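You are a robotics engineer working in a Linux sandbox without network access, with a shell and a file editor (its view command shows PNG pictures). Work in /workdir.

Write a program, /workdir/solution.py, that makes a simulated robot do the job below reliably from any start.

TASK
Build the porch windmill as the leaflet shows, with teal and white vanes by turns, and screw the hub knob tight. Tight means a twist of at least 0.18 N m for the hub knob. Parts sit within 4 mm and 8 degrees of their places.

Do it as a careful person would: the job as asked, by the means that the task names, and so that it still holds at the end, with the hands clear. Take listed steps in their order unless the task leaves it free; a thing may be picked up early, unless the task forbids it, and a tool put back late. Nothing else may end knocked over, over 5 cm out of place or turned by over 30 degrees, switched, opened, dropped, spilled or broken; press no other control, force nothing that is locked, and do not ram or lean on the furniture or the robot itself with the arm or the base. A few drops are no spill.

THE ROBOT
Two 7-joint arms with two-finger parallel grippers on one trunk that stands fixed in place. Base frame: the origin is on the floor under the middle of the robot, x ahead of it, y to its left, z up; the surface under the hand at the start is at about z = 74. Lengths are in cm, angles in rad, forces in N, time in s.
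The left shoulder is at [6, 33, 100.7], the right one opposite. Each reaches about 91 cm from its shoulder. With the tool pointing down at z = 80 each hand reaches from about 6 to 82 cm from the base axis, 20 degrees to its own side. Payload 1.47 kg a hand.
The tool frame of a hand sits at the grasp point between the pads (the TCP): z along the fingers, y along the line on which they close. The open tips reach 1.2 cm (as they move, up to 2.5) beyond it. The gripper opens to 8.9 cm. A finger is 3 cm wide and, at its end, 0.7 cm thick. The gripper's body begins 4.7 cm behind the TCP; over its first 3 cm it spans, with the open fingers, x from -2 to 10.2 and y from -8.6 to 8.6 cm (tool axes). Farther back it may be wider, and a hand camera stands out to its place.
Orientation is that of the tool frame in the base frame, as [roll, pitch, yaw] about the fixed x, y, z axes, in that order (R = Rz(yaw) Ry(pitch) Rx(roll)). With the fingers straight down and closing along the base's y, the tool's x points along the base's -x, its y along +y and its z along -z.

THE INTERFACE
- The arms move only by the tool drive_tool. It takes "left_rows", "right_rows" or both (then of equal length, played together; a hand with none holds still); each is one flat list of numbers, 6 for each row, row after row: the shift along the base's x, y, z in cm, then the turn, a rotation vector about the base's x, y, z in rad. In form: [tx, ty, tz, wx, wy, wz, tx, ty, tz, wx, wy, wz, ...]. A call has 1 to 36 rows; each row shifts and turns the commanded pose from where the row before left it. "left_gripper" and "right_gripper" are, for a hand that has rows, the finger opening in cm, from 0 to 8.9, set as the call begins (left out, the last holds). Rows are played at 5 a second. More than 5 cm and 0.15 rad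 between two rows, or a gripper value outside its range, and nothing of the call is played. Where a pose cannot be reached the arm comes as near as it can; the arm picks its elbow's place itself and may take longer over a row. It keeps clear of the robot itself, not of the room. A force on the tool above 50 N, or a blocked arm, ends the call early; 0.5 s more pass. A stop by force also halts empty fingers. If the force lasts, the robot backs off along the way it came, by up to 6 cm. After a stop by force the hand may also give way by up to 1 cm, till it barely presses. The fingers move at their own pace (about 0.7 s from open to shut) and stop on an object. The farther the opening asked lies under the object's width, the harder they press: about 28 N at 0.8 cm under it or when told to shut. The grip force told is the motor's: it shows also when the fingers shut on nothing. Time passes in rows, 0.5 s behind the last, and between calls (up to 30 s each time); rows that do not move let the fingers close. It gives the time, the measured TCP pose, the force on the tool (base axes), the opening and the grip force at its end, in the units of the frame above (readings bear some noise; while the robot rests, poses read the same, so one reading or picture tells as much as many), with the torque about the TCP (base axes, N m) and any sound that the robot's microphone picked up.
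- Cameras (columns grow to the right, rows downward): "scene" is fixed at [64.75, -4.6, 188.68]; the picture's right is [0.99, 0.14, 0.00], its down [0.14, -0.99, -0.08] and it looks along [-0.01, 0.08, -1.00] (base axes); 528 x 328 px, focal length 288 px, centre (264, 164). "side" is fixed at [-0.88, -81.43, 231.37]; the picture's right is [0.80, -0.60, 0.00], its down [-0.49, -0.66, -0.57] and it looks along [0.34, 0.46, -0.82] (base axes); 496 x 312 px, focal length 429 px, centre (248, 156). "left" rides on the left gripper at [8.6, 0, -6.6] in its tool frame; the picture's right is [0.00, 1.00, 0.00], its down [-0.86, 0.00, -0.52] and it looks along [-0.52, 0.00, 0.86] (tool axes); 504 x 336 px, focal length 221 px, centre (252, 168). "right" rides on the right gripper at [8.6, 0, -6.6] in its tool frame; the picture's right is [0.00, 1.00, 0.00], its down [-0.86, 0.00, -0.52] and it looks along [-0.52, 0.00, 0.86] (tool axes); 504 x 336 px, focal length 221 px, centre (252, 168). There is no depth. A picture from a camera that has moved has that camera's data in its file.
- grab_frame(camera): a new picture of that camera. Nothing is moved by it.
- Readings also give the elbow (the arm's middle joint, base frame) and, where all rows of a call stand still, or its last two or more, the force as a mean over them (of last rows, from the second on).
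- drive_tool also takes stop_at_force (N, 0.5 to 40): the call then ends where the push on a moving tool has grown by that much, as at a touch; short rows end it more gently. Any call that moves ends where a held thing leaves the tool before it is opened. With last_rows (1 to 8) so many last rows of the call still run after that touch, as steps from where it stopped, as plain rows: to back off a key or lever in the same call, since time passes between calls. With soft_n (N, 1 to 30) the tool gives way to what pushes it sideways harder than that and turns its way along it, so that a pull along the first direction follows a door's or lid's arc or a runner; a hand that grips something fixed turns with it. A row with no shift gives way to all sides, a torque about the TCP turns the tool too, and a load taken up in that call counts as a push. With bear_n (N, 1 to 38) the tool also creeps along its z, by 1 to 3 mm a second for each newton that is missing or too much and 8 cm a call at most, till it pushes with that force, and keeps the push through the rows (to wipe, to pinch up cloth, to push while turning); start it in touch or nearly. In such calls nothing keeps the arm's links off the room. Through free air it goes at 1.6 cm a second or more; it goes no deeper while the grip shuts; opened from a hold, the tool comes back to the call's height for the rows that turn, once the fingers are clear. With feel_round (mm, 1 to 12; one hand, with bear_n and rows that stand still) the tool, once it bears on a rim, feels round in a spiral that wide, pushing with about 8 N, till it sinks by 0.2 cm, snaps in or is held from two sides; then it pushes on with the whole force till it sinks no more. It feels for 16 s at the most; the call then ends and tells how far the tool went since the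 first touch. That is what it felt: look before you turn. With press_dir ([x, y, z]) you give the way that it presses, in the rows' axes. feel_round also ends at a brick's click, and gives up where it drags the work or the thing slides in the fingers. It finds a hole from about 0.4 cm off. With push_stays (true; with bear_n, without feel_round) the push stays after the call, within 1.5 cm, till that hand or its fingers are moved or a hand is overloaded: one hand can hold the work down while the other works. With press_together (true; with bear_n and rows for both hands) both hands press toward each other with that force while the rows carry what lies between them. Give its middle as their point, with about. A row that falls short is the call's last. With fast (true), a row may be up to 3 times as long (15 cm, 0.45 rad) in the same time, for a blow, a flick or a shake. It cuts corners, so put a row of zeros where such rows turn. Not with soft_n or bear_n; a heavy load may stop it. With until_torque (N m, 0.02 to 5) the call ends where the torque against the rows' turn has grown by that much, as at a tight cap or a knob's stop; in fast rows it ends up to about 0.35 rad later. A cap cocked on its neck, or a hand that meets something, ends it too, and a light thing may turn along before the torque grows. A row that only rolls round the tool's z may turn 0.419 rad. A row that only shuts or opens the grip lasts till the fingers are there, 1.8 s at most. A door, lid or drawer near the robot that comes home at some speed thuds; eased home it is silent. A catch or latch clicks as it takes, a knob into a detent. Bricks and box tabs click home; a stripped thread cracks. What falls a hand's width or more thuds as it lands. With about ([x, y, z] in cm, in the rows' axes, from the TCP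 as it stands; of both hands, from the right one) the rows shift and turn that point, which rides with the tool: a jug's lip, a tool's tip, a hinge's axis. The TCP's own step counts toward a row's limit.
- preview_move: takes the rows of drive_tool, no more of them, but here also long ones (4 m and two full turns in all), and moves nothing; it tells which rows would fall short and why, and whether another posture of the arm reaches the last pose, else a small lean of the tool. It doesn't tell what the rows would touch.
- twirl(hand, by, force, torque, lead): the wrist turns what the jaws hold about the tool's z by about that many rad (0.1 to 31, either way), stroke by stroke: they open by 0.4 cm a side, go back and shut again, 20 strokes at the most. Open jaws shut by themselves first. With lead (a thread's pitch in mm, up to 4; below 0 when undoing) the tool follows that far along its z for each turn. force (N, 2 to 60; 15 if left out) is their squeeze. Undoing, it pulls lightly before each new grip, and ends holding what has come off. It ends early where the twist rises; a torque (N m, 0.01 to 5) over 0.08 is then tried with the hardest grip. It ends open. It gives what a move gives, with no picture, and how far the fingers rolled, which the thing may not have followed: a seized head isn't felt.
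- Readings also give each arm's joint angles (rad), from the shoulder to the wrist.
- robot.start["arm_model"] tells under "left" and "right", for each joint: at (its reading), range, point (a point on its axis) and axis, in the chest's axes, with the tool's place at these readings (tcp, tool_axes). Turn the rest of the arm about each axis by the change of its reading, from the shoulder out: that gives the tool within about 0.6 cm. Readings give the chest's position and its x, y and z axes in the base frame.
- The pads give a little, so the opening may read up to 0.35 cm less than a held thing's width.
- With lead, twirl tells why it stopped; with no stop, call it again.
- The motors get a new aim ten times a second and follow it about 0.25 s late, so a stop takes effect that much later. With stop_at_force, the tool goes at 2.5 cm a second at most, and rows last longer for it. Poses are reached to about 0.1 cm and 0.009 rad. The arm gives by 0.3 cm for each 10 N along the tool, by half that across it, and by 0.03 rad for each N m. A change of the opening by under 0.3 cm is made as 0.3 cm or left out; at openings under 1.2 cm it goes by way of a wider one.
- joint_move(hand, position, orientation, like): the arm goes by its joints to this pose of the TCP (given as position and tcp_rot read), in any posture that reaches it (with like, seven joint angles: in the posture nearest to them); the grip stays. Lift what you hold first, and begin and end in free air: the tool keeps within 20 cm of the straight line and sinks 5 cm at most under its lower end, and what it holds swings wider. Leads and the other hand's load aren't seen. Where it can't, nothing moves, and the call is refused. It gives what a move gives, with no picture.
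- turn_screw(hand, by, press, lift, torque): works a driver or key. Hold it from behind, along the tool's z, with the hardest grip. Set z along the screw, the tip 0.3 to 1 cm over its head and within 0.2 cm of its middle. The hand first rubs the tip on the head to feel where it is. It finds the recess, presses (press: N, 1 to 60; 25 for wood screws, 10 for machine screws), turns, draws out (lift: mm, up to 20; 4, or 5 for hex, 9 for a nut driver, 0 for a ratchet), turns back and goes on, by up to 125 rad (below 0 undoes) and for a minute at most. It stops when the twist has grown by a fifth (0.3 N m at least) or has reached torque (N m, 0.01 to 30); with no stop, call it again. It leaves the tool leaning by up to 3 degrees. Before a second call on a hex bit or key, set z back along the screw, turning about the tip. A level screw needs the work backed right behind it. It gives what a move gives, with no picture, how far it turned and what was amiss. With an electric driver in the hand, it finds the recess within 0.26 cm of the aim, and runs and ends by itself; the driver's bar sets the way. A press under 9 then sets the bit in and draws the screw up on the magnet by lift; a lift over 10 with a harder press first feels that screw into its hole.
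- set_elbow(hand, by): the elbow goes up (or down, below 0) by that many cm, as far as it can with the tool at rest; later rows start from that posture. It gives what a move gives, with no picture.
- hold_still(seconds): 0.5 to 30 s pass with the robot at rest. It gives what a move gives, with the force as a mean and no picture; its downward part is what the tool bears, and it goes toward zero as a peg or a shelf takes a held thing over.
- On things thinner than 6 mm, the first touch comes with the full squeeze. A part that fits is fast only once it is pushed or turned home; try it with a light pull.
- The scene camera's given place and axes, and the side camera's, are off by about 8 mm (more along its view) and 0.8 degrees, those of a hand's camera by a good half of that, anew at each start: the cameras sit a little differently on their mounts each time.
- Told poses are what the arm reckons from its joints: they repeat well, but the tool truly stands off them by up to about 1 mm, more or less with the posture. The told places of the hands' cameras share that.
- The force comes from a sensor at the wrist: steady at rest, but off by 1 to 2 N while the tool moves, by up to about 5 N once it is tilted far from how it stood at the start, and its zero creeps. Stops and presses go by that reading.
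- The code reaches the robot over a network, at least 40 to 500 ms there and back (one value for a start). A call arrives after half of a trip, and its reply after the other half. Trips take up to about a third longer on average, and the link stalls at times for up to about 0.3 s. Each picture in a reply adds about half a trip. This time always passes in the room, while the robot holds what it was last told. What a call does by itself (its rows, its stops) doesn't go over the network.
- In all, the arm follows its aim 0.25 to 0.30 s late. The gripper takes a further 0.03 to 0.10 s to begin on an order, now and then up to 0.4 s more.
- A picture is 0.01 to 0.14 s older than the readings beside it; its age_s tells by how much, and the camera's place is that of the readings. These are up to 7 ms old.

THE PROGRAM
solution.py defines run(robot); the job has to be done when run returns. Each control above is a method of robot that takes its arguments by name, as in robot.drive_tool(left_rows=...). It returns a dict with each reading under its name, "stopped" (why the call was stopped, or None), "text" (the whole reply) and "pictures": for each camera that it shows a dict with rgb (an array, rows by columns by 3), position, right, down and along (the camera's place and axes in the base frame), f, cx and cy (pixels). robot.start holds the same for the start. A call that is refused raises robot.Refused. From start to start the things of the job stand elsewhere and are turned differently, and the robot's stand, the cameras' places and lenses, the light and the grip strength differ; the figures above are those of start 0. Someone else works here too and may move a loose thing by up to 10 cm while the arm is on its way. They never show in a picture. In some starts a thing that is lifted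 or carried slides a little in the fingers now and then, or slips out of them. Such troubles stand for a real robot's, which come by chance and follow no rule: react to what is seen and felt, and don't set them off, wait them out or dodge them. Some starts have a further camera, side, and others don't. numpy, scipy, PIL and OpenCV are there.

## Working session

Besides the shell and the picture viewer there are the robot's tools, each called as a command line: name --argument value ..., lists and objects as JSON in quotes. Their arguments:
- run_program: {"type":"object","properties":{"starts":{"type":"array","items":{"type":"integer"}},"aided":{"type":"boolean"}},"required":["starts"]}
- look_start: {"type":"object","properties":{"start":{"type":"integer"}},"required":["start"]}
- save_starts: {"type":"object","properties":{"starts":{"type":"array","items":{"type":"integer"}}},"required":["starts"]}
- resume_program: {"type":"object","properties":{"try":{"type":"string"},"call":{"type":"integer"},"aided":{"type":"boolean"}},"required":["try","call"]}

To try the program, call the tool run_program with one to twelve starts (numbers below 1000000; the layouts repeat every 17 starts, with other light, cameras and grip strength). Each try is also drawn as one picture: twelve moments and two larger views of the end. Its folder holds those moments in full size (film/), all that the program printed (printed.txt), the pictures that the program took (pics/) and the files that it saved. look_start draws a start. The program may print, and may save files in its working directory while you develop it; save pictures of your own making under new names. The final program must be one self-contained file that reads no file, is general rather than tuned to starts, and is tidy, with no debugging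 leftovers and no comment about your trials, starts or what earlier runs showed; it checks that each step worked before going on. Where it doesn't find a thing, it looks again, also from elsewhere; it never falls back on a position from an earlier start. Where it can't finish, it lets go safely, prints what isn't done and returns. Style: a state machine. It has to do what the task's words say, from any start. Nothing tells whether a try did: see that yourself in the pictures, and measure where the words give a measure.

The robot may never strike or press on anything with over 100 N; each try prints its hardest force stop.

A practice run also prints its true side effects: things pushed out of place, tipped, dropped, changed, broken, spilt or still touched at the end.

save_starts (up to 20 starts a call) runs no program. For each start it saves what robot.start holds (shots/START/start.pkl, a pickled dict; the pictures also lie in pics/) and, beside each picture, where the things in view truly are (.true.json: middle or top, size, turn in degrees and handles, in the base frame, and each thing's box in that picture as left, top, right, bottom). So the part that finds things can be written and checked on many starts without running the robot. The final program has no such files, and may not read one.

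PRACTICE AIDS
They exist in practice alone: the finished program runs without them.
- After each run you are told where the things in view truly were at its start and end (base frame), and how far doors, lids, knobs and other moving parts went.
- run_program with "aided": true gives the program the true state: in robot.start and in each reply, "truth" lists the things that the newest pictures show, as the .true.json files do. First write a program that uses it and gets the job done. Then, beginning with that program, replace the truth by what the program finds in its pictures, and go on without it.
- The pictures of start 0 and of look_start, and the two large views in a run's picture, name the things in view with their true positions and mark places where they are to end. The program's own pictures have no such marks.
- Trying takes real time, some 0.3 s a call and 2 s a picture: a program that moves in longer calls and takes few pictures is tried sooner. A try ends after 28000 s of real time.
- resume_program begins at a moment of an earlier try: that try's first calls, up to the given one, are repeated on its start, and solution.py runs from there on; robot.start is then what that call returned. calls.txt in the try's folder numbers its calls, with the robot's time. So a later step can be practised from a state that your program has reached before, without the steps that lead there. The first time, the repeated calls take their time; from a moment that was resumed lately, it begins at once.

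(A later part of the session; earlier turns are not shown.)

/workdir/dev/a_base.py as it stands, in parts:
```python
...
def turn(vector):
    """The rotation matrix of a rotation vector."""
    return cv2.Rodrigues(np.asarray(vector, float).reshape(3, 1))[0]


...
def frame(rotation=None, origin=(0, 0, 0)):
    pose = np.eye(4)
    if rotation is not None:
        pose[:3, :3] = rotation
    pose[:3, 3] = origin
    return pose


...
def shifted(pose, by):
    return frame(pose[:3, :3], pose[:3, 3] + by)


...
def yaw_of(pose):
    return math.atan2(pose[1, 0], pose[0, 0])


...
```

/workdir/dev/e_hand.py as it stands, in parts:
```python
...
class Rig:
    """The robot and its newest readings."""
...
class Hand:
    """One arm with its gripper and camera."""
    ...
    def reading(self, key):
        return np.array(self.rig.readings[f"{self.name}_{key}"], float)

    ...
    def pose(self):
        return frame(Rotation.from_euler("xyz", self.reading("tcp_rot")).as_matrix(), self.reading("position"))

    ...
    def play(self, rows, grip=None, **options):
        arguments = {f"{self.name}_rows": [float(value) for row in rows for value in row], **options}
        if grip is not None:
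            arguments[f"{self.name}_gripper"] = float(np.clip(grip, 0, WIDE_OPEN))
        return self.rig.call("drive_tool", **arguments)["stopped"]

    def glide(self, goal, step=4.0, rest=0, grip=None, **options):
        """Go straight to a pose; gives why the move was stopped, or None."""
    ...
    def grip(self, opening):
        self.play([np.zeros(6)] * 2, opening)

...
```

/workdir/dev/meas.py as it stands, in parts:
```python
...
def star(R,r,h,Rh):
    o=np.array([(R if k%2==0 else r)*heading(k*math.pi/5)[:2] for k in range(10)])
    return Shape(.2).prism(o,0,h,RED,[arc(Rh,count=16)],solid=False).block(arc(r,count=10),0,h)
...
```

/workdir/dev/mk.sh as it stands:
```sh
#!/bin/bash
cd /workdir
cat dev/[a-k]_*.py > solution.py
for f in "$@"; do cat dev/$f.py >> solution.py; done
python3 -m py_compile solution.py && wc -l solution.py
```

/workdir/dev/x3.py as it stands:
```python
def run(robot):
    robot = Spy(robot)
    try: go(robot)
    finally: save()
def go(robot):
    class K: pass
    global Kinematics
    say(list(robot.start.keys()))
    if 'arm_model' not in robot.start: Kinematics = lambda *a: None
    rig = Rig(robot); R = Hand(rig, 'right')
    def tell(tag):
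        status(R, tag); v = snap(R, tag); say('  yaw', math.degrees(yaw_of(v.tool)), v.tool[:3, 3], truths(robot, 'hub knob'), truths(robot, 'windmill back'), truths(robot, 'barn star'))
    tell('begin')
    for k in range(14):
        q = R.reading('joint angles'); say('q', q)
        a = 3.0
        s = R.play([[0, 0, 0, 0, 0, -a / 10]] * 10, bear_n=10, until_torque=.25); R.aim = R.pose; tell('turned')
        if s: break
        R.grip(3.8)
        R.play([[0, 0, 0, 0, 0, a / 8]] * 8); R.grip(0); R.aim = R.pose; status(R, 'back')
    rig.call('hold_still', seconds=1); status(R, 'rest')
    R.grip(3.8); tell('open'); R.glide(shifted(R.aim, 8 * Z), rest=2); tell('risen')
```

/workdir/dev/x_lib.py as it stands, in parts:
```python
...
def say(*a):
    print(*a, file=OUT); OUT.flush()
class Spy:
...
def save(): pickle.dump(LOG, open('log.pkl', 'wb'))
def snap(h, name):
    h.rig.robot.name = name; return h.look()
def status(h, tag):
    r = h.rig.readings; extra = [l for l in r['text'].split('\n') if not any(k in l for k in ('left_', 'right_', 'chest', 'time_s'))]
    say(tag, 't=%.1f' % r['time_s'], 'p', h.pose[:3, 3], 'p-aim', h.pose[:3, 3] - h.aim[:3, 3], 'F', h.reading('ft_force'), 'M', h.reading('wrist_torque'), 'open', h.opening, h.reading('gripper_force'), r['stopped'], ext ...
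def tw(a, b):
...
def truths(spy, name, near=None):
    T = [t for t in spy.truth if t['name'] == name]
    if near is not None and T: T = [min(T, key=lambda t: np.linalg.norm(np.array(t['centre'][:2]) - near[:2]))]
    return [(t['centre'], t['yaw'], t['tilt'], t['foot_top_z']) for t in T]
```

```bash
cd /workdir && cat runs/009_start0/out.txt | cut -c1-620; cat runs/009_start0/printed.txt; tail -9 runs/009_start0/calls.txt
```

```text
['stopped', 'text', 'time_s', 'left_position', 'left_tcp_rot', 'left_ft_force', 'left_wrist_torque', 'left_opening', 'left_gripper_force', 'left_joint angles', 'left_elbow', 'right_position', 'right_tcp_rot', 'right_ft_force', 'right_wrist_torque', 'right_opening', 'right_gripper_force', 'right_joint angles', 'right_elbow', "right joints allow a turn about the tool's z of", 'chest position', 'chest axes', 'stopped in row 5 (right hand)', 'truth', 'pictures', 'arm_model']
begin t=100.7 p [63.47  2.19 85.4 ] p-aim [0. 0. 0.] F [-0.3 -0.2  0.5] M [ 0.04 -0.05  0.  ] open 2.68 27.8 stopped in row 5 (right hand): the force on the tool changed by as much as was asked; the commanded pose now lies on the row's line, as far along as the tool got ["right joints allow a turn about the tool's z of: [1.047, -5.585]", "stopped in row 5 (right hand): the force on the tool changed by as much as was asked; the commanded pose now lies on the row's line, as far along as the tool got"]
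  yaw -91.96733490438511 [63.428  2.246 85.446] [([63.5, 2.1, 83.5], 2.0, 0, [82.4, 84.6])] [([63.5, 2.1, 78.7], -90.0, 0, [74.9, 82.5])] [([63.3, 2.3, 81.3], 53.0, 0, [80.9, 81.8])]
q [ 0.546  0.862  0.014  1.091 -0.028  1.211  2.171]
turned t=102.6 p [63.06  2.07 84.41] p-aim [0. 0. 0.] F [-0.2 -0.6 -0.9] M [-0.11 -0.12  0.01] open 2.56 27.6 stopped in row 6 (right hand): the force on the tool passed its limit at 94 N (the readings are from after the stop); the commanded pose is now the measured one ['right hand out of reach, approached as far as the arm can: row 5 (row 5: joint 7 at its end (1 is at the shoulder); short by 0.0 cm and 0.175 rad)', "right joints allow a turn about the tool's z of: [0.0, -6.283]", 'stops so far: 1, the hardest at 94 N', 'stopped in row 6 (right hand): the force on the tool passed its limit at 94 N (the readings
  yaw -156.73360196614954 [63.005  2.134 84.45 ] [([63.2, 2.2, 83.5], -52.0, 0, [82.4, 84.6])] [([63.2, 2.2, 78.7], -91.0, 0, [74.9, 82.5])] [([63.1, 2.4, 81.3], 53.0, 0, [80.9, 81.8])]
rest t=104.5 p [63.04  2.13 84.38] p-aim [-0.02  0.06 -0.03] F [ 0.2 -1.9 -0.6] M [-0.07 -0.01 -0.03] open 2.56 28.0 None ['stops so far: 1, the hardest at 94 N']
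open t=105.8 p [63.03  2.13 84.37] p-aim [-0.03  0.06 -0.04] F [ 0.5 -0.1 -0.1] M [0.01 0.07 0.01] open 3.8 0.1 None ["right joints allow a turn about the tool's z of: [0.0, -6.283]", 'stops so far: 1, the hardest at 94 N']
  yaw -156.67343132660204 [63.002  2.184 84.451] [([63.2, 2.2, 83.5], -52.0, 0, [82.4, 84.6])] [([63.2, 2.2, 78.7], -91.0, 0, [74.9, 82.5])] [([63.1, 2.4, 81.3], 53.0, 0, [80.9, 81.8])]
risen t=107.6 p [62.99  2.24 92.41] p-aim [-0.07  0.17  0.  ] F [-0.1 -0.2 -0.1] M [ 0.03 -0.02  0.  ] open 3.8 0.0 None ["right joints allow a turn about the tool's z of: [0.0, -6.283]", 'stops so far: 1, the hardest at 94 N']
  yaw -156.7227841952874 [62.968  2.261 92.483] [([63.2, 2.2, 83.5], -52.0, 0, [82.4, 84.6])] [([63.2, 2.2, 78.7], -91.0, 0, [74.9, 82.5])] [([63.1, 2.4, 81.3], 53.0, 0, [80.9, 81.8])]
71 100.7 s drive_tool
72 100.8 s grab_frame
73 102.6 s drive_tool
74 102.8 s grab_frame
75 104.5 s hold_still
76 105.8 s drive_tool
77 106.0 s grab_frame
78 107.6 s drive_tool
79 107.8 s grab_frame
```

```bash
cd /workdir
python3 - <<'E'
s=open('/workdir/dev/x3.py').read()
s=s.replace("a = 3.0\n","a = 3.0 if k else .7\n").replace("[[0, 0, 0, 0, 0, a / 8]] * 8","[[0, 0, 0, 0, 0, 3.0 / 8]] * 8")
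open('/workdir/dev/x3.py','w').write(s)
s=open('/workdir/dev/x_lib.py').read()
s=s.replace("('left_', 'right_', 'chest', 'time_s')","('left_', 'right_', 'chest', 'time_s', 'joints allow', 'stopped')").replace("r['stopped'], extra","(r['stopped'] or '')[:110], extra")
open('/workdir/dev/x_lib.py','w').write(s)
E
dev/mk.sh x_lib x3
```

```text
638 solution.py
```

resume_program --try "008_start0" --call 71 --aided true

```text
start 0: the program ran to its end; ended at 195 s after 53 calls; force stops 0; side effects: none; picture: runs/010_start0/film.png
truly, at the start (base frame, cm): windmill back middle [63.5, 2.1, 78.7], turned -90.0 degrees; windmill vane middle [55.6, 22.1, 76.3], turned 0.0 degrees; windmill vane middle [73.3, 20.5, 76.3], turned -31.0 degrees; windmill vane middle [55.7, 31.8, 76.3], turned 0.0 degrees; windmill vane middle [71.7, 31.7, 76.3], turned 0.0 degrees; windmill vane middle [55.7, 41.5, 76.3], turned 0.0 degrees; windmill vane middle [75.9, 44.4, 76.3], turned 12.0 degrees; windmill vane middle [51.3, -19.3, 76.3], turned -90.0 degrees; windmill vane middle [49.2, -39.8, 76.3], turned -65.0 degrees; spoked hoop middle [69.5, -23.0, 76.1], turned -90.0 degrees; hub disc middle [80.0, -37.5, 75.4], turned 176.0 degrees; barn star middle [67.3, -38.9, 75.3], turned 88.0 degrees; hub knob middle [58.1, -39.4, 76.0], turned 28.0 degrees; project board middle [63.5, 2.1, 74.4], turned -90.0 degrees
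truly, at the end (base frame, cm): windmill back middle [63.6, 2.4, 78.7], turned -92.0 degrees; windmill vane middle [55.6, 22.1, 76.3], turned 0.0 degrees; windmill vane middle [73.4, 20.5, 76.3], turned -31.0 degrees; windmill vane middle [55.7, 31.8, 76.3], turned 0.0 degrees; windmill vane middle [71.7, 31.7, 76.3], turned 0.0 degrees; windmill vane middle [55.8, 41.5, 76.3], turned 0.0 degrees; windmill vane middle [76.0, 44.4, 76.3], turned 12.0 degrees; windmill vane middle [51.4, -19.3, 76.3], turned -90.0 degrees; windmill vane middle [49.2, -39.8, 76.3], turned -65.0 degrees; spoked hoop middle [63.6, 2.3, 78.7], turned -91.0 degrees; hub disc middle [63.6, 2.4, 80.4], turned -16.0 degrees; barn star middle [63.8, 2.3, 81.3], turned -127.0 degrees; hub knob middle [63.6, 2.4, 83.0], turned -112.0 degrees; project board middle [63.5, 2.1, 74.4], turned -90.0 degrees; porch windmill leaflet middle [92.8, 0.5, 87.3], turned -90.0 degrees
```

```bash
cd /workdir && tail -n +4 runs/010_start0/out.txt | cut -c1-320
```

```text
q [ 0.546  0.862  0.014  1.091 -0.028  1.211  2.171]
turned t=103.6 p [63.57  2.17 85.37] p-aim [0. 0. 0.] F [-3.4 -2.6 10.3] M [-0.08  0.09  0.03] open 2.68 27.6  []
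  yaw -131.94170232246273 [63.522  2.224 85.415] [([63.5, 2.1, 83.5], -37.0, 0, [82.4, 84.6])] [([63.5, 2.1, 78.7], -90.0, 0, [74.9, 82.5])] [([63.3, 2.3, 81.3], 53.0, 0, [80.9, 81.8])]
back t=109.6 p [63.51  2.12 84.59] p-aim [0. 0. 0.] F [-0.4 -2.3  0.7] M [-0.05 -0.03  0.  ] open 2.6 27.7  []
q [ 0.307  0.848  0.387  1.203 -0.323  1.119  0.01 ]
turned t=112.3 p [63.47  2.21 84.53] p-aim [0. 0. 0.] F [-5.3 -4.9  9.4] M [-0.06  0.03  0.03] open 2.6 27.8  []
  yaw -131.83114606564237 [63.45   2.234 84.574] [([63.5, 2.2, 83.4], 152.0, 0, [82.3, 84.5])] [([63.5, 2.2, 78.7], -91.0, 0, [74.9, 82.5])] [([63.3, 2.5, 81.3], 53.0, 0, [80.9, 81.8])]
back t=118.2 p [63.61  2.34 84.37] p-aim [0. 0. 0.] F [-1.3 -1.6  7.1] M [0.06 0.14 0.05] open 2.64 28.0  []
q [ 0.34   0.846  0.335  1.201 -0.279  1.103 -0.014]
turned t=121.7 p [63.51  2.26 84.33] p-aim [0. 0. 0.] F [-5.9 -3.7 10.3] M [ 0.18 -0.1   0.11] open 2.64 27.7  []
  yaw -131.61584264439986 [63.514  2.322 84.404] [([63.6, 2.4, 83.4], -22.0, 0, [82.3, 84.4])] [([63.6, 2.4, 78.7], -92.0, 0, [74.9, 82.5])] [([63.3, 2.5, 81.3], 68.0, 0, [80.9, 81.8])]
back t=127.5 p [63.67  2.4  84.38] p-aim [0. 0. 0.] F [-1.9 -0.5  9.1] M [ 0.09  0.06 -0.02] open 2.68 27.7  []
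q [ 0.367  0.846  0.295  1.192 -0.243  1.105 -0.03 ]
turned t=131.8 p [63.6   2.32 84.34] p-aim [0. 0. 0.] F [-3.8 -2.5  9.4] M [ 0.21 -0.04  0.11] open 2.68 27.7  []
  yaw -131.60477252273068 [63.536  2.368 84.413] [([63.6, 2.4, 83.3], 167.0, 0, [82.2, 84.4])] [([63.6, 2.4, 78.7], -92.0, 0, [74.9, 82.5])] [([63.4, 2.2, 81.3], 141.0, 0, [80.9, 81.8])]
back t=137.6 p [63.71  2.45 84.37] p-aim [0. 0. 0.] F [-1.6  0.1  9.6] M [ 0.05  0.04 -0.02] open 2.64 28.0  []
q [ 0.384  0.841  0.265  1.194 -0.22   1.098 -0.044]
turned t=141.9 p [63.55  2.27 84.34] p-aim [0. 0. 0.] F [-7.3 -3.6 10.6] M [ 0.21 -0.12  0.11] open 2.64 28.4  []
  yaw -131.8396380079678 [63.503  2.329 84.419] [([63.6, 2.4, 83.2], -4.0, 0, [82.2, 84.3])] [([63.6, 2.4, 78.7], -92.0, 0, [74.9, 82.5])] [([63.8, 2.1, 81.3], -154.0, 0, [80.9, 81.8])]
back t=147.8 p [63.65  2.41 84.37] p-aim [0. 0. 0.] F [-1.7 -0.2 10. ] M [0.12 0.05 0.04] open 2.6 27.1  []
q [ 0.398  0.838  0.243  1.196 -0.201  1.096 -0.047]
turned t=151.7 p [63.58  2.32 84.34] p-aim [0. 0. 0.] F [-5.  -2.7  9.9] M [ 0.09 -0.08  0.13] open 2.6 27.0  []
  yaw -131.622121174253 [63.521  2.372 84.376] [([63.6, 2.4, 83.2], -176.0, 0, [82.1, 84.3])] [([63.6, 2.4, 78.7], -92.0, 0, [74.9, 82.5])] [([63.7, 2.2, 81.3], -162.0, 0, [80.9, 81.8])]
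back t=157.4 p [63.65  2.44 84.38] p-aim [0. 0. 0.] F [-0.9 -0.5  9.3] M [ 0.2   0.12 -0.04] open 2.64 28.2  []
q [ 0.407  0.834  0.229  1.201 -0.188  1.091 -0.054]
turned t=161.7 p [63.56  2.32 84.34] p-aim [0. 0. 0.] F [-5.5 -3.1 11.1] M [-0.04 -0.12  0.14] open 2.64 27.5  []
  yaw -131.68758195109365 [63.522  2.376 84.378] [([63.6, 2.4, 83.1], 12.0, 0, [82.0, 84.2])] [([63.6, 2.4, 78.7], -92.0, 0, [74.9, 82.5])] [([63.7, 2.2, 81.3], -165.0, 0, [80.9, 81.8])]
back t=168.1 p [63.66  2.45 84.37] p-aim [0. 0. 0.] F [-1.7 -0.7 10.1] M [ 0.13  0.18 -0.03] open 2.68 28.0  []
q [ 0.415  0.838  0.216  1.19  -0.18   1.098 -0.058]
turned t=171.6 p [63.56  2.34 84.35] p-aim [0. 0. 0.] F [-5.1 -2.4  9.5] M [ 0.23 -0.18  0.13] open 2.68 28.1  []
  yaw -131.61918052593228 [63.528  2.383 84.417] [([63.6, 2.4, 83.1], -159.0, 0, [82.0, 84.1])] [([63.6, 2.4, 78.7], -92.0, 0, [74.9, 82.5])] [([63.7, 2.2, 81.3], -166.0, 0, [80.9, 81.8])]
back t=177.6 p [63.67  2.44 84.39] p-aim [0. 0. 0.] F [-1.2 -0.7  9.1] M [ 0.17  0.08 -0.02] open 2.64 27.7  []
q [ 0.417  0.833  0.209  1.201 -0.171  1.089 -0.065]
turned t=181.1 p [63.57  2.35 84.35] p-aim [0. 0. 0.] F [-4.3 -2.9 10. ] M [ 0.31 -0.04  0.11] open 2.6 27.3  []
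  yaw -131.4148651682337 [63.537  2.405 84.42 ] [([63.6, 2.4, 83.0], 31.0, 0, [81.9, 84.1])] [([63.6, 2.4, 78.7], -92.0, 0, [74.9, 82.5])] [([63.7, 2.2, 81.3], -160.0, 0, [80.9, 81.8])]
back t=186.6 p [63.64  2.47 84.38] p-aim [0. 0. 0.] F [-1.7 -0.3  9.8] M [ 0.13  0.08 -0.01] open 2.64 27.6  []
q [ 0.424  0.834  0.202  1.196 -0.169  1.094 -0.07 ]
turned t=189.7 p [63.59  2.34 84.35] p-aim [0. 0. 0.] F [-0.2 -0.8  0.3] M [ 0.11 -0.1  -0.04] open 2.6 28.1 stopped in row 9 (right hand): the torque grew by the amount asked; the commanded pose is now the measured one []
  yaw -100.62873136703016 [63.567  2.376 84.416] [([63.6, 2.4, 83.0], -112.0, 0, [81.9, 84.0])] [([63.6, 2.4, 78.7], -92.0, 0, [74.9, 82.5])] [([63.8, 2.3, 81.4], -127.0, 0, [80.9, 81.8])]
rest t=191.8 p [63.59  2.34 84.35] p-aim [0. 0. 0.] F [-0.9 -1.4  0. ] M [ 0.16 -0.11  0.01] open 2.6 27.8  []
open t=193.1 p [63.6   2.34 84.35] p-aim [0.01 0.   0.  ] F [-0.2 -0.5 -0.2] M [ 0.07 -0.03  0.02] open 3.8 0.1  []
  yaw -100.61361111281259 [63.565  2.377 84.406] [([63.6, 2.4, 83.0], -112.0, 0, [81.9, 84.0])] [([63.6, 2.4, 78.7], -92.0, 0, [74.9, 82.5])] [([63.8, 2.3, 81.3], -127.0, 0, [80.9, 81.8])]
risen t=194.8 p [63.57  2.33 92.35] p-aim [-0.02 -0.01  0.  ] F [-0.2 -0.6 -0.2] M [ 0.09 -0.05  0.01] open 3.8 0.1  []
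  yaw -100.63813346999753 [63.52   2.386 92.386] [([63.6, 2.4, 83.0], -112.0, 0, [81.9, 84.0])] [([63.6, 2.4, 78.7], -92.0, 0, [74.9, 82.5])] [([63.8, 2.3, 81.3], -127.0, 0, [80.9, 81.8])]
```

```bash
cd /workdir
cat > dev/x3.py <<'E'
def run(robot):
    robot = Spy(robot)
    try: go(robot)
    finally: save()
def go(robot):
    rig = Rig(robot); R = Hand(rig, 'right')
    def tell(tag):
        status(R, tag); v = snap(R, tag); say('  yaw %.1f' % math.degrees(yaw_of(v.tool)), [(t[0], t[1]) for n in ('hub knob', 'windmill back', 'barn star') for t in truths(robot, n)])
    tell('begin')
    stops = 0
    for k in range(16):
        room = rig.readings["right joints allow a turn about the tool's z of"][0]
        a = min(room - .35, 4.0); n = max(1, int(a / .2))
        z0 = R.aim[2, 3]
        R.glide(shifted(R.aim, -.9 * Z), step=.3, rest=1); status(R, 'pressed')
        lead = .125 * a / 6.283
        s = R.play([[0, 0, -lead / n, 0, 0, -a / n]] * n, until_torque=.27)
        if s:
            R.aim = R.pose; stops += 1; tell('stopped')
        else:
            R.aim = frame(turn(-a * Z) @ R.aim[:3, :3], R.aim[:3, 3] - lead * Z); tell('turned')
            R.glide(shifted(R.aim, .9 * Z), step=.5)
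        if stops == 3: break
        R.grip(3.8)
        b = 1.0 if s else 4.0
        R.play([[0, 0, 0, 0, 0, b / 10]] * 10); R.aim = frame(turn(b * Z) @ R.aim[:3, :3], R.aim[:3, 3]); R.grip(0); status(R, 'back')
    R.grip(3.8); tell('open'); R.glide(shifted(R.aim, 8 * Z), rest=2); tell('risen')
E
dev/mk.sh x_lib x3
```

```text
643 solution.py
```

resume_program --try "008_start0" --call 71 --aided true

```text
start 0: the program ran to its end; ended at 240 s after 76 calls; force stops 0; side effects: none; picture: runs/011_start0/film.png
truly, at the start (base frame, cm): windmill back middle [63.5, 2.1, 78.7], turned -90.0 degrees; windmill vane middle [55.6, 22.1, 76.3], turned 0.0 degrees; windmill vane middle [73.3, 20.5, 76.3], turned -31.0 degrees; windmill vane middle [55.7, 31.8, 76.3], turned 0.0 degrees; windmill vane middle [71.7, 31.7, 76.3], turned 0.0 degrees; windmill vane middle [55.7, 41.5, 76.3], turned 0.0 degrees; windmill vane middle [75.9, 44.4, 76.3], turned 12.0 degrees; windmill vane middle [51.3, -19.3, 76.3], turned -90.0 degrees; windmill vane middle [49.2, -39.8, 76.3], turned -65.0 degrees; spoked hoop middle [69.5, -23.0, 76.1], turned -90.0 degrees; hub disc middle [80.0, -37.5, 75.4], turned 176.0 degrees; barn star middle [67.3, -38.9, 75.3], turned 88.0 degrees; hub knob middle [58.1, -39.4, 76.0], turned 28.0 degrees; project board middle [63.5, 2.1, 74.4], turned -90.0 degrees
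truly, at the end (base frame, cm): windmill back middle [63.5, 2.2, 78.7], turned -83.0 degrees; windmill vane middle [55.7, 22.2, 76.3], turned 0.0 degrees; windmill vane middle [73.4, 20.5, 76.3], turned -31.0 degrees; windmill vane middle [55.7, 31.9, 76.3], turned 0.0 degrees; windmill vane middle [71.7, 31.7, 76.3], turned 0.0 degrees; windmill vane middle [55.8, 41.6, 76.3], turned 0.0 degrees; windmill vane middle [76.0, 44.5, 76.3], turned 12.0 degrees; windmill vane middle [51.4, -19.3, 76.3], turned -90.0 degrees; windmill vane middle [49.3, -39.8, 76.3], turned -65.0 degrees; spoked hoop middle [63.5, 2.1, 78.7], turned -82.0 degrees; hub disc middle [63.5, 2.2, 80.4], turned -176.0 degrees; barn star middle [63.3, 2.3, 81.3], turned 61.0 degrees; hub knob middle [63.5, 2.2, 82.9], turned -20.0 degrees; project board middle [63.5, 2.1, 74.4], turned -90.0 degrees; porch windmill leaflet middle [92.8, 0.5, 87.3], turned -90.0 degrees
```

```bash
cd /workdir && tail -n +3 runs/011_start0/out.txt | cut -c1-260
```

```text
pressed t=102.6 p [63.47  2.19 85.39] p-aim [0.   0.   0.89] F [-6.4 -4.3 12.2] M [-0.04  0.11 -0.02] open 2.68 27.8  []
turned t=103.9 p [63.58  2.15 85.36] p-aim [ 0.11  -0.04   0.874] F [-6.3 -4.5 12.3] M [0.01 0.11 0.03] open 2.68 27.6  []
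  yaw -131.7 [([63.5, 2.1, 83.5], -37.0), ([63.5, 2.1, 78.7], -90.0), ([63.3, 2.3, 81.3], 53.0)]
back t=110.8 p [63.43  2.25 85.35] p-aim [-0.04   0.06  -0.036] F [-0.1  0.2 -0.2] M [0.1  0.04 0.02] open 2.6 28.3  []
pressed t=112.5 p [63.45  2.26 85.35] p-aim [-0.02   0.07   0.864] F [-8.1 -4.6 12.9] M [-0.09  0.24  0.01] open 2.6 27.7  []
turned t=117.2 p [63.48  2.07 85.26] p-aim [ 0.01  -0.12   0.853] F [-6.9 -5.5 11.1] M [-0.02  0.13  0.03] open 2.6 27.6  []
  yaw -131.8 [([63.6, 2.2, 83.4], 94.0), ([63.6, 2.2, 78.7], -91.0), ([63.4, 2.4, 81.3], 53.0)]
back t=125.5 p [63.54  2.2  85.39] p-aim [0.07  0.01  0.083] F [1.5 0.1 1. ] M [ 0.08 -0.02  0.01] open 2.68 27.1  []
pressed t=127.2 p [63.54  2.2  85.35] p-aim [0.07  0.01  0.943] F [-2.1 -3.1 11.7] M [0.03 0.1  0.04] open 2.68 27.9  []
turned t=131.9 p [63.63  2.49 85.17] p-aim [0.16  0.3   0.843] F [1.8 2.  7.4] M [ 0.14 -0.11  0.02] open 2.68 27.5  []
  yaw -131.6 [([63.5, 2.4, 83.3], -136.0), ([63.5, 2.4, 78.7], -91.0), ([63.3, 2.6, 81.3], 53.0)]
back t=140.3 p [63.47  2.21 85.35] p-aim [0.    0.02  0.123] F [-0.4  0.  -0.5] M [0.06 0.02 0.  ] open 2.68 28.0  []
pressed t=142.1 p [63.47  2.22 85.32] p-aim [0.    0.03  0.993] F [-7.  -4.9 12.9] M [-0.02  0.11 -0.05] open 2.68 27.5  []
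turned t=146.8 p [63.44  2.09 85.11] p-aim [-0.03  -0.1    0.863] F [-5.5 -4.3  9.6] M [-0.03  0.11  0.03] open 2.64 28.0  []
  yaw -131.7 [([63.5, 2.2, 83.2], 0.0), ([63.5, 2.2, 78.7], -91.0), ([63.3, 2.4, 81.3], 53.0)]
back t=155.0 p [63.48  2.24 85.35] p-aim [0.01  0.05  0.203] F [-0.9 -1.2  2.4] M [ 0.05  0.01 -0.01] open 2.68 27.8  []
pressed t=156.7 p [63.49  2.24 85.35] p-aim [0.02  0.05  1.103] F [-6.2 -5.1 14.5] M [-0.05  0.21  0.02] open 2.68 27.9  []
turned t=161.4 p [63.51  2.27 85.14] p-aim [0.04  0.08  0.972] F [-5.2 -3.5 10. ] M [0.03 0.05 0.05] open 2.64 28.7  []
  yaw -131.8 [([63.5, 2.3, 83.2], 129.0), ([63.5, 2.3, 78.7], -90.0), ([63.3, 2.5, 81.3], 53.0)]
back t=168.3 p [63.46  2.23 85.29] p-aim [-0.01   0.04   0.222] F [-1.  -0.6 -0.4] M [ 0.1  -0.01  0.02] open 2.68 27.9  []
pressed t=170.0 p [63.47  2.23 85.29] p-aim [0.    0.04  1.122] F [-5.7 -4.6 11.8] M [0.   0.22 0.03] open 2.68 27.6  []
turned t=174.7 p [63.46  2.2  85.14] p-aim [-0.01   0.01   1.052] F [-6.9 -4.2 10.8] M [0.08 0.07 0.03] open 2.68 28.0  []
  yaw -131.9 [([63.5, 2.2, 83.1], -100.0), ([63.5, 2.2, 78.7], -91.0), ([63.3, 2.4, 81.3], 53.0)]
back t=183.1 p [63.49  2.27 85.23] p-aim [0.02  0.08  0.242] F [-1.4 -0.7 -0.4] M [ 0.11 -0.1   0.  ] open 2.64 28.4  []
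pressed t=184.8 p [63.49  2.27 85.23] p-aim [0.02  0.08  1.142] F [-6.6 -4.3 12. ] M [-0.07  0.11  0.01] open 2.64 28.2  []
turned t=189.5 p [63.47  2.19 85.12] p-aim [0.    0.    1.111] F [-5.6 -3.6 11. ] M [-0.02  0.16  0.03] open 2.6 28.0  []
  yaw -131.7 [([63.5, 2.2, 83.0], 32.0), ([63.5, 2.2, 78.7], -91.0), ([63.3, 2.4, 81.3], 53.0)]
back t=197.7 p [63.52  2.2  85.2 ] p-aim [0.05  0.01  0.291] F [ 0.4 -0.5  0.1] M [0.06 0.   0.03] open 2.68 27.8  []
pressed t=199.4 p [63.52  2.2  85.2 ] p-aim [0.05  0.01  1.191] F [-5.7 -5.1 12.5] M [0.02 0.12 0.01] open 2.68 27.8  []
turned t=204.1 p [63.56  2.24 85.07] p-aim [0.09  0.05  1.141] F [-3.7 -3.7 10.5] M [0.07 0.02 0.03] open 2.68 27.6  []
  yaw -131.8 [([63.5, 2.2, 82.9], 162.0), ([63.5, 2.2, 78.7], -90.0), ([63.3, 2.4, 81.3], 53.0)]
back t=212.7 p [63.53  2.24 85.25] p-aim [0.06  0.05  0.421] F [ 0.6 -0.5  0. ] M [0.13 0.02 0.02] open 2.68 27.9  []
pressed t=214.3 p [63.53  2.24 85.25] p-aim [0.06  0.05  1.321] F [-5.6 -4.8 12.2] M [0.01 0.17 0.  ] open 2.68 27.7  []
stopped t=218.7 p [63.51  2.19 84.93] p-aim [0. 0. 0.] F [-0.4 -1.4 -0.1] M [ 0.13 -0.08 -0.09] open 2.6 27.6 stopped in row 19 (right hand): the torque grew by the amount asked; the commanded pose is now the measured on []
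  yaw -98.7 [([63.5, 2.2, 82.9], -24.0), ([63.5, 2.2, 78.7], -87.0), ([63.3, 2.3, 81.3], 57.0)]
back t=224.5 p [63.51  2.21 84.98] p-aim [0.   0.02 0.05] F [-1.6 -1.8  1.1] M [0.03 0.13 0.02] open 2.64 28.8  []
pressed t=226.2 p [63.51  2.22 84.98] p-aim [0.   0.03 0.95] F [-6.5 -4.4 11.8] M [-0.08  0.09  0.05] open 2.64 27.7  []
stopped t=227.2 p [63.53  2.14 84.78] p-aim [0. 0. 0.] F [-0.7 -0.8 -0.5] M [ 0.1  -0.08  0.  ] open 2.68 27.7 stopped in row 2 (right hand): the torque grew by the amount asked; the commanded pose is now the measured one []
  yaw -44.5 [([63.5, 2.2, 82.9], -20.0), ([63.5, 2.2, 78.7], -83.0), ([63.3, 2.3, 81.3], 60.0)]
back t=232.8 p [63.57  2.2  84.9 ] p-aim [0.04 0.06 0.12] F [ 0.4  0.2 -0.2] M [ 0.16 -0.07  0.1 ] open 2.68 28.1  []
pressed t=234.5 p [63.58  2.19 84.9 ] p-aim [0.05 0.05 1.02] F [-6.4 -4.5 11.7] M [0.02 0.13 0.03] open 2.68 27.7  []
stopped t=235.9 p [63.79  2.09 84.58] p-aim [0. 0. 0.] F [-0.7 -0.5 -0.4] M [ 0.11 -0.07 -0.05] open 2.64 28.2 stopped in row 4 (right hand): the torque grew by the amount asked; the commanded pose is now the measured one []
  yaw -10.8 [([63.5, 2.2, 82.9], -20.0), ([63.5, 2.2, 78.7], -83.0), ([63.2, 2.3, 81.3], 61.0)]
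open t=237.4 p [63.83  2.09 84.62] p-aim [0.04 0.   0.04] F [ 0.  -0.6 -0.4] M [0.09 0.   0.01] open 3.83 0.0  []
  yaw -10.8 [([63.5, 2.2, 82.9], -20.0), ([63.5, 2.2, 78.7], -83.0), ([63.3, 2.3, 81.3], 61.0)]
risen t=239.2 p [63.82  2.1  92.65] p-aim [0.03 0.01 0.07] F [ 0.2 -1.  -0.3] M [0.14 0.03 0.  ] open 3.83 0.0  []
  yaw -10.8 [([63.5, 2.2, 82.9], -20.0), ([63.5, 2.2, 78.7], -83.0), ([63.3, 2.3, 81.3], 61.0)]
```

```bash
cd /workdir && grep -E " 21[0-9]\.[0-9] s" runs/011_start0/calls.txt
cat > dev/x4.py <<'E'
def run(robot):
    robot = Spy(robot)
    try: go(robot)
    finally: save()
def go(robot):
    rig = Rig(robot); R = Hand(rig, 'right')
    def tell(tag):
        v = snap(R, tag); say(tag, 'F', R.reading('ft_force'), 'Mz', R.reading('wrist_torque')[2], R.opening, 'z', R.pose[2, 3], 'yaw %.1f' % math.degrees(yaw_of(v.tool)), [t[1] for n in ('hub knob', 'windmill back', 'barn star') for t in truths(robot, n)], rig.readings['stopped'])
    tell('begin')
    R.glide(shifted(R.aim, -.9 * Z), step=.3, rest=1); tell('pressed')
    R.play([[0, 0, -.004, 0, 0, -.2]] * 15); tell('near')
    for k in range(30):
        R.play([[0, 0, 0, 0, 0, -.03]] + [[0] * 6] * 2); tell('step')
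E
dev/mk.sh x_lib x4
```

```text
127 211.4 s drive_tool
128 212.7 s drive_tool
129 214.3 s drive_tool
130 218.7 s drive_tool
131 218.9 s grab_frame
629 solution.py
```

resume_program --try "011_start0" --call 128 --aided true

```text
start 0: the program ran to its end; ended at 266 s after 65 calls; force stops 0; side effects: windmill knob is still touched; picture: runs/012_start0/film.png
truly, at the start (base frame, cm): windmill back middle [63.5, 2.1, 78.7], turned -90.0 degrees; windmill vane middle [55.6, 22.1, 76.3], turned 0.0 degrees; windmill vane middle [73.3, 20.5, 76.3], turned -31.0 degrees; windmill vane middle [55.7, 31.8, 76.3], turned 0.0 degrees; windmill vane middle [71.7, 31.7, 76.3], turned 0.0 degrees; windmill vane middle [55.7, 41.5, 76.3], turned 0.0 degrees; windmill vane middle [75.9, 44.4, 76.3], turned 12.0 degrees; windmill vane middle [51.3, -19.3, 76.3], turned -90.0 degrees; windmill vane middle [49.2, -39.8, 76.3], turned -65.0 degrees; spoked hoop middle [69.5, -23.0, 76.1], turned -90.0 degrees; hub disc middle [80.0, -37.5, 75.4], turned 176.0 degrees; barn star middle [67.3, -38.9, 75.3], turned 88.0 degrees; hub knob middle [58.1, -39.4, 76.0], turned 28.0 degrees; project board middle [63.5, 2.1, 74.4], turned -90.0 degrees
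truly, at the end (base frame, cm): windmill back middle [63.5, 2.2, 78.7], turned -91.0 degrees; windmill vane middle [55.7, 22.2, 76.3], turned 0.0 degrees; windmill vane middle [73.4, 20.5, 76.3], turned -31.0 degrees; windmill vane middle [55.7, 31.9, 76.3], turned 0.0 degrees; windmill vane middle [71.7, 31.8, 76.3], turned 0.0 degrees; windmill vane middle [55.8, 41.6, 76.3], turned 0.0 degrees; windmill vane middle [76.0, 44.5, 76.3], turned 12.0 degrees; windmill vane middle [51.4, -19.3, 76.3], turned -90.0 degrees; windmill vane middle [49.3, -39.8, 76.3], turned -65.0 degrees; spoked hoop middle [63.5, 2.2, 78.7], turned -90.0 degrees; hub disc middle [63.5, 2.3, 80.4], turned 173.0 degrees; barn star middle [63.3, 2.4, 81.3], turned 50.0 degrees; hub knob middle [63.5, 2.2, 82.9], turned -31.0 degrees; project board middle [63.5, 2.1, 74.4], turned -90.0 degrees; porch windmill leaflet middle [92.8, 0.5, 87.3], turned -90.0 degrees
```

```bash
cd /workdir && cat runs/012_start0/out.txt | cut -c1-160
```

```text
begin F [ 0.6 -0.5  0. ] Mz 0.02 2.68 z 85.24 yaw 97.3 [162.0, -91.0, 53.0] None
pressed F [-5.6 -4.7 12.1] Mz 0.0 2.68 z 85.24 yaw 97.2 [162.0, -91.0, 53.0] None
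near F [-3.2 -3.6  9.8] Mz 0.1 2.68 z 85.12 yaw -74.3 [-7.0, -91.0, 53.0] None
step F [-2.9 -3.3  9.8] Mz 0.07 2.68 z 85.09 yaw -76.3 [-8.0, -91.0, 53.0] None
step F [-3.  -3.2  9.8] Mz 0.03 2.64 z 85.05 yaw -78.0 [-8.0, -91.0, 53.0] None
step F [-2.4 -2.5  8.5] Mz 0.06 2.64 z 85.03 yaw -79.7 [-8.0, -91.0, 53.0] None
step F [-2.2 -2.5  8.3] Mz 0.08 2.64 z 85.02 yaw -81.4 [-8.0, -91.0, 53.0] None
step F [-1.8 -2.7  8.5] Mz 0.09 2.6 z 85.0 yaw -83.0 [-9.0, -91.0, 53.0] None
step F [-3.  -3.3  8.6] Mz 0.11 2.6 z 85.0 yaw -84.4 [-11.0, -91.0, 53.0] None
step F [-3.2 -3.9  8.8] Mz 0.11 2.6 z 84.98 yaw -86.4 [-12.0, -91.0, 53.0] None
step F [-2.3 -3.2  8.8] Mz 0.13 2.6 z 84.97 yaw -87.9 [-13.0, -91.0, 53.0] None
step F [-3.2 -3.7  8.6] Mz 0.15 2.6 z 84.97 yaw -89.7 [-15.0, -91.0, 52.0] None
step F [-3.4 -3.4  8.3] Mz 0.17 2.6 z 84.96 yaw -91.2 [-16.0, -91.0, 52.0] None
step F [-2.2 -2.9  7.1] Mz 0.21 2.6 z 84.95 yaw -93.1 [-17.0, -91.0, 52.0] None
step F [-2.4 -3.3  7.2] Mz 0.18 2.6 z 84.94 yaw -94.9 [-19.0, -91.0, 52.0] None
step F [-2.4 -2.9  7.1] Mz 0.2 2.6 z 84.94 yaw -96.6 [-20.0, -91.0, 52.0] None
step F [-2.  -2.8  6.9] Mz 0.2 2.64 z 84.94 yaw -98.3 [-22.0, -91.0, 52.0] None
step F [-1.8 -2.7  6.3] Mz 0.26 2.64 z 84.93 yaw -100.0 [-23.0, -91.0, 51.0] None
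step F [-2. -2.  7.] Mz 0.3 2.64 z 84.93 yaw -101.6 [-25.0, -91.0, 51.0] None
step F [-1.9 -2.5  6.7] Mz 0.23 2.64 z 84.89 yaw -103.5 [-25.0, -91.0, 51.0] None
step F [-1.2 -2.8  7.6] Mz 0.26 2.64 z 84.89 yaw -105.2 [-27.0, -91.0, 51.0] None
step F [-1.9 -3.   7.6] Mz 0.26 2.64 z 84.88 yaw -106.7 [-28.0, -91.0, 51.0] None
step F [-1.4 -2.4  7.1] Mz 0.32 2.64 z 84.88 yaw -108.3 [-29.0, -91.0, 51.0] None
step F [-1.6 -2.2  6.9] Mz 0.22 2.64 z 84.85 yaw -110.4 [-30.0, -91.0, 51.0] None
step F [-0.8 -1.4  6.9] Mz 0.2 2.68 z 84.85 yaw -112.2 [-30.0, -91.0, 51.0] None
step F [-0.7 -2.1  6. ] Mz 0.21 2.68 z 84.82 yaw -113.9 [-30.0, -91.0, 50.0] None
step F [-0.8 -1.   5.4] Mz 0.2 2.68 z 84.76 yaw -115.2 [-30.0, -91.0, 50.0] None
step F [-0.3 -0.7  5.6] Mz 0.24 2.68 z 84.75 yaw -117.1 [-30.0, -91.0, 50.0] None
step F [-0.6 -1.8  6.2] Mz 0.13 2.68 z 84.72 yaw -119.1 [-31.0, -91.0, 50.0] None
step F [-0.6 -1.4  5.1] Mz 0.18 2.68 z 84.71 yaw -120.6 [-31.0, -91.0, 50.0] None
step F [0.4 0.6 4.3] Mz 0.17 2.68 z 84.73 yaw -122.4 [-31.0, -91.0, 50.0] None
step F [ 0.  -0.4  4.9] Mz 0.14 2.68 z 84.72 yaw -124.3 [-31.0, -91.0, 50.0] None
step F [ 1.1 -0.1  4.2] Mz 0.15 2.68 z 84.71 yaw -126.0 [-31.0, -91.0, 50.0] None
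```

```bash
cd /workdir && grep -E " 3[5-8]\.[0-9] s" runs/006_start0/calls.txt
cat > dev/x5.py <<'E'
def run(robot):
    robot = Spy(robot)
    try: go(robot)
    finally: save()
def go(robot):
    rig = Rig(robot); L = Hand(rig, 'left')
    L.aim = frame(L.pose[:3, :3], [63.481, 7.389, 80.976]); G = shifted(L.aim, -2.2 * Z)
    def tell(tag):
        v = snap(L, tag); say(tag, 'F', L.reading('ft_force'), 'tcp-G', L.pose[:3, 3] - G[:3, 3], 'cam-G', v.tool[:3, 3] - G[:3, 3], [(t[0], t[1], t[2]) for t in truths(robot, 'windmill back') + truths(robot, 'windmill vane', G[:3, 3])])
    tell('begin')
    for d in [(0, 0), (.05, 0), (.1, 0), (.15, 0), (.2, 0), (-.05, 0), (-.1, 0), (-.15, 0), (0, .05), (0, .1), (0, .15), (0, .2), (0, -.05), (0, -.1), (0, -.15), (0, -.2)]:
        L.glide(shifted(G, [*d, 2.3]), rest=1); L.glide(shifted(G, [*d, 1.45]), step=.3, rest=1); tell(str(d)); L.glide(shifted(G, [*d, 2.3]))
    for d in [(.2, 0), (0, .2), (-.15, -.15)]:
        L.glide(shifted(G, [*d, 2.3]), rest=1); L.glide(shifted(G, [*d, 1.45]), step=.3, rest=1); tell('spiral' + str(d))
        a = np.arange(0, 35) * 2 * math.pi / 10; r = np.minimum(.1 + .3 * np.arange(35) / 34, .3); P = np.r_[[[0, 0]], np.c_[r * np.cos(a), r * np.sin(a)], [[0, 0]]]
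        L.play(np.c_[np.diff(P, axis=0), np.zeros((36, 4))]); tell('   after'); L.glide(shifted(G, [*d, 2.6]))
E
dev/mk.sh x_lib x5
```

```text
23 35.1 s drive_tool
24 35.3 s grab_frame
25 36.7 s drive_tool
26 38.2 s drive_tool
632 solution.py
```

resume_program --try "006_start0" --call 25 --aided true

```text
start 0: the program ran to its end; ended at 134 s after 83 calls; force stops 0; side effects: windmill vane is still touched; picture: runs/013_start0/film.png
truly, at the start (base frame, cm): windmill back middle [63.5, 2.1, 78.7], turned -90.0 degrees; windmill vane middle [55.6, 22.1, 76.3], turned 0.0 degrees; windmill vane middle [73.3, 20.5, 76.3], turned -31.0 degrees; windmill vane middle [55.7, 31.8, 76.3], turned 0.0 degrees; windmill vane middle [71.7, 31.7, 76.3], turned 0.0 degrees; windmill vane middle [55.7, 41.5, 76.3], turned 0.0 degrees; windmill vane middle [75.9, 44.4, 76.3], turned 12.0 degrees; windmill vane middle [51.3, -19.3, 76.3], turned -90.0 degrees; windmill vane middle [49.2, -39.8, 76.3], turned -65.0 degrees; spoked hoop middle [69.5, -23.0, 76.1], turned -90.0 degrees; hub disc middle [80.0, -37.5, 75.4], turned 176.0 degrees; barn star middle [67.3, -38.9, 75.3], turned 88.0 degrees; hub knob middle [58.1, -39.4, 76.0], turned 28.0 degrees; project board middle [63.5, 2.1, 74.4], turned -90.0 degrees
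truly, at the end (base frame, cm): windmill back middle [63.5, 2.3, 78.7], turned -90.0 degrees; windmill vane middle [63.4, 10.2, 79.6], turned 90.0 degrees; windmill vane middle [73.3, 20.5, 76.3], turned -31.0 degrees; windmill vane middle [55.7, 31.8, 76.3], turned 0.0 degrees; windmill vane middle [71.7, 31.7, 76.3], turned 0.0 degrees; windmill vane middle [55.8, 41.5, 76.3], turned 0.0 degrees; windmill vane middle [75.9, 44.4, 76.3], turned 12.0 degrees; windmill vane middle [51.3, -19.3, 76.3], turned -90.0 degrees; windmill vane middle [49.2, -39.8, 76.3], turned -65.0 degrees; spoked hoop middle [69.5, -23.0, 76.1], turned -90.0 degrees; hub disc middle [80.0, -37.5, 75.4], turned 176.0 degrees; barn star middle [67.3, -38.9, 75.3], turned 88.0 degrees; hub knob middle [58.1, -39.4, 76.0], turned 28.0 degrees; project board middle [63.5, 2.1, 74.4], turned -90.0 degrees; porch windmill leaflet middle [92.8, 0.5, 87.3], turned -90.0 degrees; yellow t-shirt middle [56.7, -57.9, 77.4], its own corners (two of the hem, then the upper outer ends) [[66.4, -54.7, 74.3], [57.1, -54.4, 74.1], [49.8, -50.7, 74.4], [60.1, -67.4, 74.1]], the middle of its top edge [47.2, -62.0, 75.1], 23% lying open
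```

```bash
cd /workdir && cat runs/013_start0/out.txt | cut -c1-200
```

```text
begin F [ 0.2  0.1 -0.3] tcp-G [ 0.059 -0.049  2.224] cam-G [ 0.015 -0.015  2.232] [([63.5, 2.1, 78.7], -90.0, 0), ([63.6, 10.2, 79.2], 90.0, 1)]
(0, 0) F [ 0.5 -0.4 -0.1] tcp-G [0.009 0.011 1.464] cam-G [-0.021  0.033  1.46 ] [([63.5, 2.1, 78.7], -90.0, 0), ([63.5, 10.3, 78.4], 90.0, 1)]
(0.05, 0) F [-0.1 -0.3 -0.1] tcp-G [ 0.059 -0.019  1.464] cam-G [0.012 0.014 1.451] [([63.5, 2.1, 78.7], -90.0, 0), ([63.6, 10.2, 78.4], 90.0, 1)]
(0.1, 0) F [-0.1 -0.4 -0.4] tcp-G [ 0.049 -0.009  1.444] cam-G [0.02  0.026 1.445] [([63.5, 2.1, 78.7], -90.0, 0), ([63.6, 10.3, 78.4], 90.0, 1)]
(0.15, 0) F [-2.5  1.1  4.5] tcp-G [ 0.159 -0.029  1.794] cam-G [ 0.144 -0.01   1.793] [([63.5, 2.1, 78.7], -90.0, 0), ([63.7, 10.2, 78.8], 90.0, 0)]
(0.2, 0) F [-2.2  0.9  6.1] tcp-G [ 0.299 -0.039  1.904] cam-G [0.261 0.011 1.885] [([63.5, 2.1, 78.7], -90.0, 0), ([63.8, 10.2, 78.9], 90.0, 1)]
(-0.05, 0) F [ 0.5 -0.4  0.1] tcp-G [-0.021 -0.009  1.504] cam-G [-0.062  0.005  1.523] [([63.5, 2.1, 78.7], -90.0, 0), ([63.5, 10.2, 78.5], 90.0, 0)]
(-0.1, 0) F [ 0.5 -0.2 -0.2] tcp-G [-0.091 -0.019  1.464] cam-G [-0.114  0.017  1.485] [([63.5, 2.1, 78.7], -90.0, 0), ([63.4, 10.3, 78.4], 90.0, 0)]
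(-0.15, 0) F [0.3 0.1 0.1] tcp-G [-0.151 -0.009  1.504] cam-G [-0.168  0.016  1.474] [([63.4, 2.2, 78.7], -90.0, 0), ([63.4, 10.3, 78.5], 90.0, 0)]
(0, 0.05) F [-0.9 -0.2 -0.2] tcp-G [-0.011 -0.009  1.514] cam-G [-0.023  0.042  1.549] [([63.4, 2.2, 78.7], -90.0, 0), ([63.5, 10.3, 78.5], 90.0, 0)]
(0, 0.1) F [ 0.2 -0.1 -0.2] tcp-G [-0.031  0.071  1.564] cam-G [-0.069  0.106  1.595] [([63.5, 2.2, 78.7], -90.0, 0), ([63.5, 10.3, 78.6], 90.0, 0)]
(0, 0.15) F [-0.2 -0.8 -0.5] tcp-G [-0.021  0.171  1.494] cam-G [-0.032  0.196  1.524] [([63.5, 2.2, 78.7], -90.0, 0), ([63.5, 10.4, 78.5], 90.0, 0)]
(0, 0.2) F [ 0.5  0.3 -0.6] tcp-G [0.009 0.211 1.564] cam-G [-0.023  0.237  1.566] [([63.5, 2.3, 78.7], -91.0, 0), ([63.5, 10.5, 78.5], 90.0, 0)]
(0, -0.05) F [0.  1.2 1.9] tcp-G [0.039 0.031 1.714] cam-G [-0.008  0.06   1.727] [([63.5, 2.3, 78.7], -90.0, 0), ([63.5, 10.3, 78.7], 90.0, 1)]
(0, -0.1) F [-1.   1.2  2.5] tcp-G [ 0.039 -0.009  1.734] cam-G [0.005 0.017 1.762] [([63.5, 2.3, 78.7], -90.0, 0), ([63.6, 10.3, 78.7], 90.0, 1)]
(0, -0.15) F [-0.6  1.   3.1] tcp-G [ 0.029 -0.129  1.824] cam-G [ 0.027 -0.083  1.829] [([63.5, 2.3, 78.7], -90.0, 0), ([63.6, 10.1, 78.7], 90.0, 1)]
(0, -0.2) F [0.  0.  2.7] tcp-G [ 0.049 -0.209  1.834] cam-G [ 0.032 -0.203  1.862] [([63.5, 2.3, 78.7], -90.0, 0), ([63.6, 10.0, 78.8], 90.0, 1)]
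spiral(0.2, 0) F [-1.   0.6  3.2] tcp-G [0.229 0.001 1.844] cam-G [0.22  0.028 1.864] [([63.5, 2.3, 78.7], -90.0, 0), ([63.8, 10.3, 78.8], 90.0, 1)]
   after F [ 0.1  0.2 -0.2] tcp-G [ 0.209 -0.019  1.584] cam-G [0.204 0.015 1.612] [([63.6, 2.2, 78.7], -91.0, 0), ([63.7, 10.3, 78.5], 90.0, 3)]
spiral(0, 0.2) F [0.5 0.  0.3] tcp-G [0.039 0.201 1.684] cam-G [0.004 0.234 1.681] [([63.6, 2.2, 78.7], -91.0, 0), ([63.6, 10.5, 78.6], 90.0, 3)]
   after F [1.1 0.6 0.8] tcp-G [0.029 0.231 1.694] cam-G [-0.013  0.275  1.693] [([63.6, 2.3, 78.7], -91.0, 0), ([63.6, 10.5, 78.6], 90.0, 4)]
spiral(-0.15, -0.15) F [-0.9  0.6  2.5] tcp-G [-0.141 -0.119  1.754] cam-G [-0.171 -0.075  1.783] [([63.6, 2.3, 78.7], -91.0, 0), ([63.4, 10.2, 78.6], 90.0, 4)]
   after F [0.4 0.8 1.4] tcp-G [-0.111 -0.099  1.684] cam-G [-0.135 -0.053  1.686] [([63.5, 2.3, 78.7], -90.0, 0), ([63.4, 10.2, 78.5], 90.0, 4)]
```

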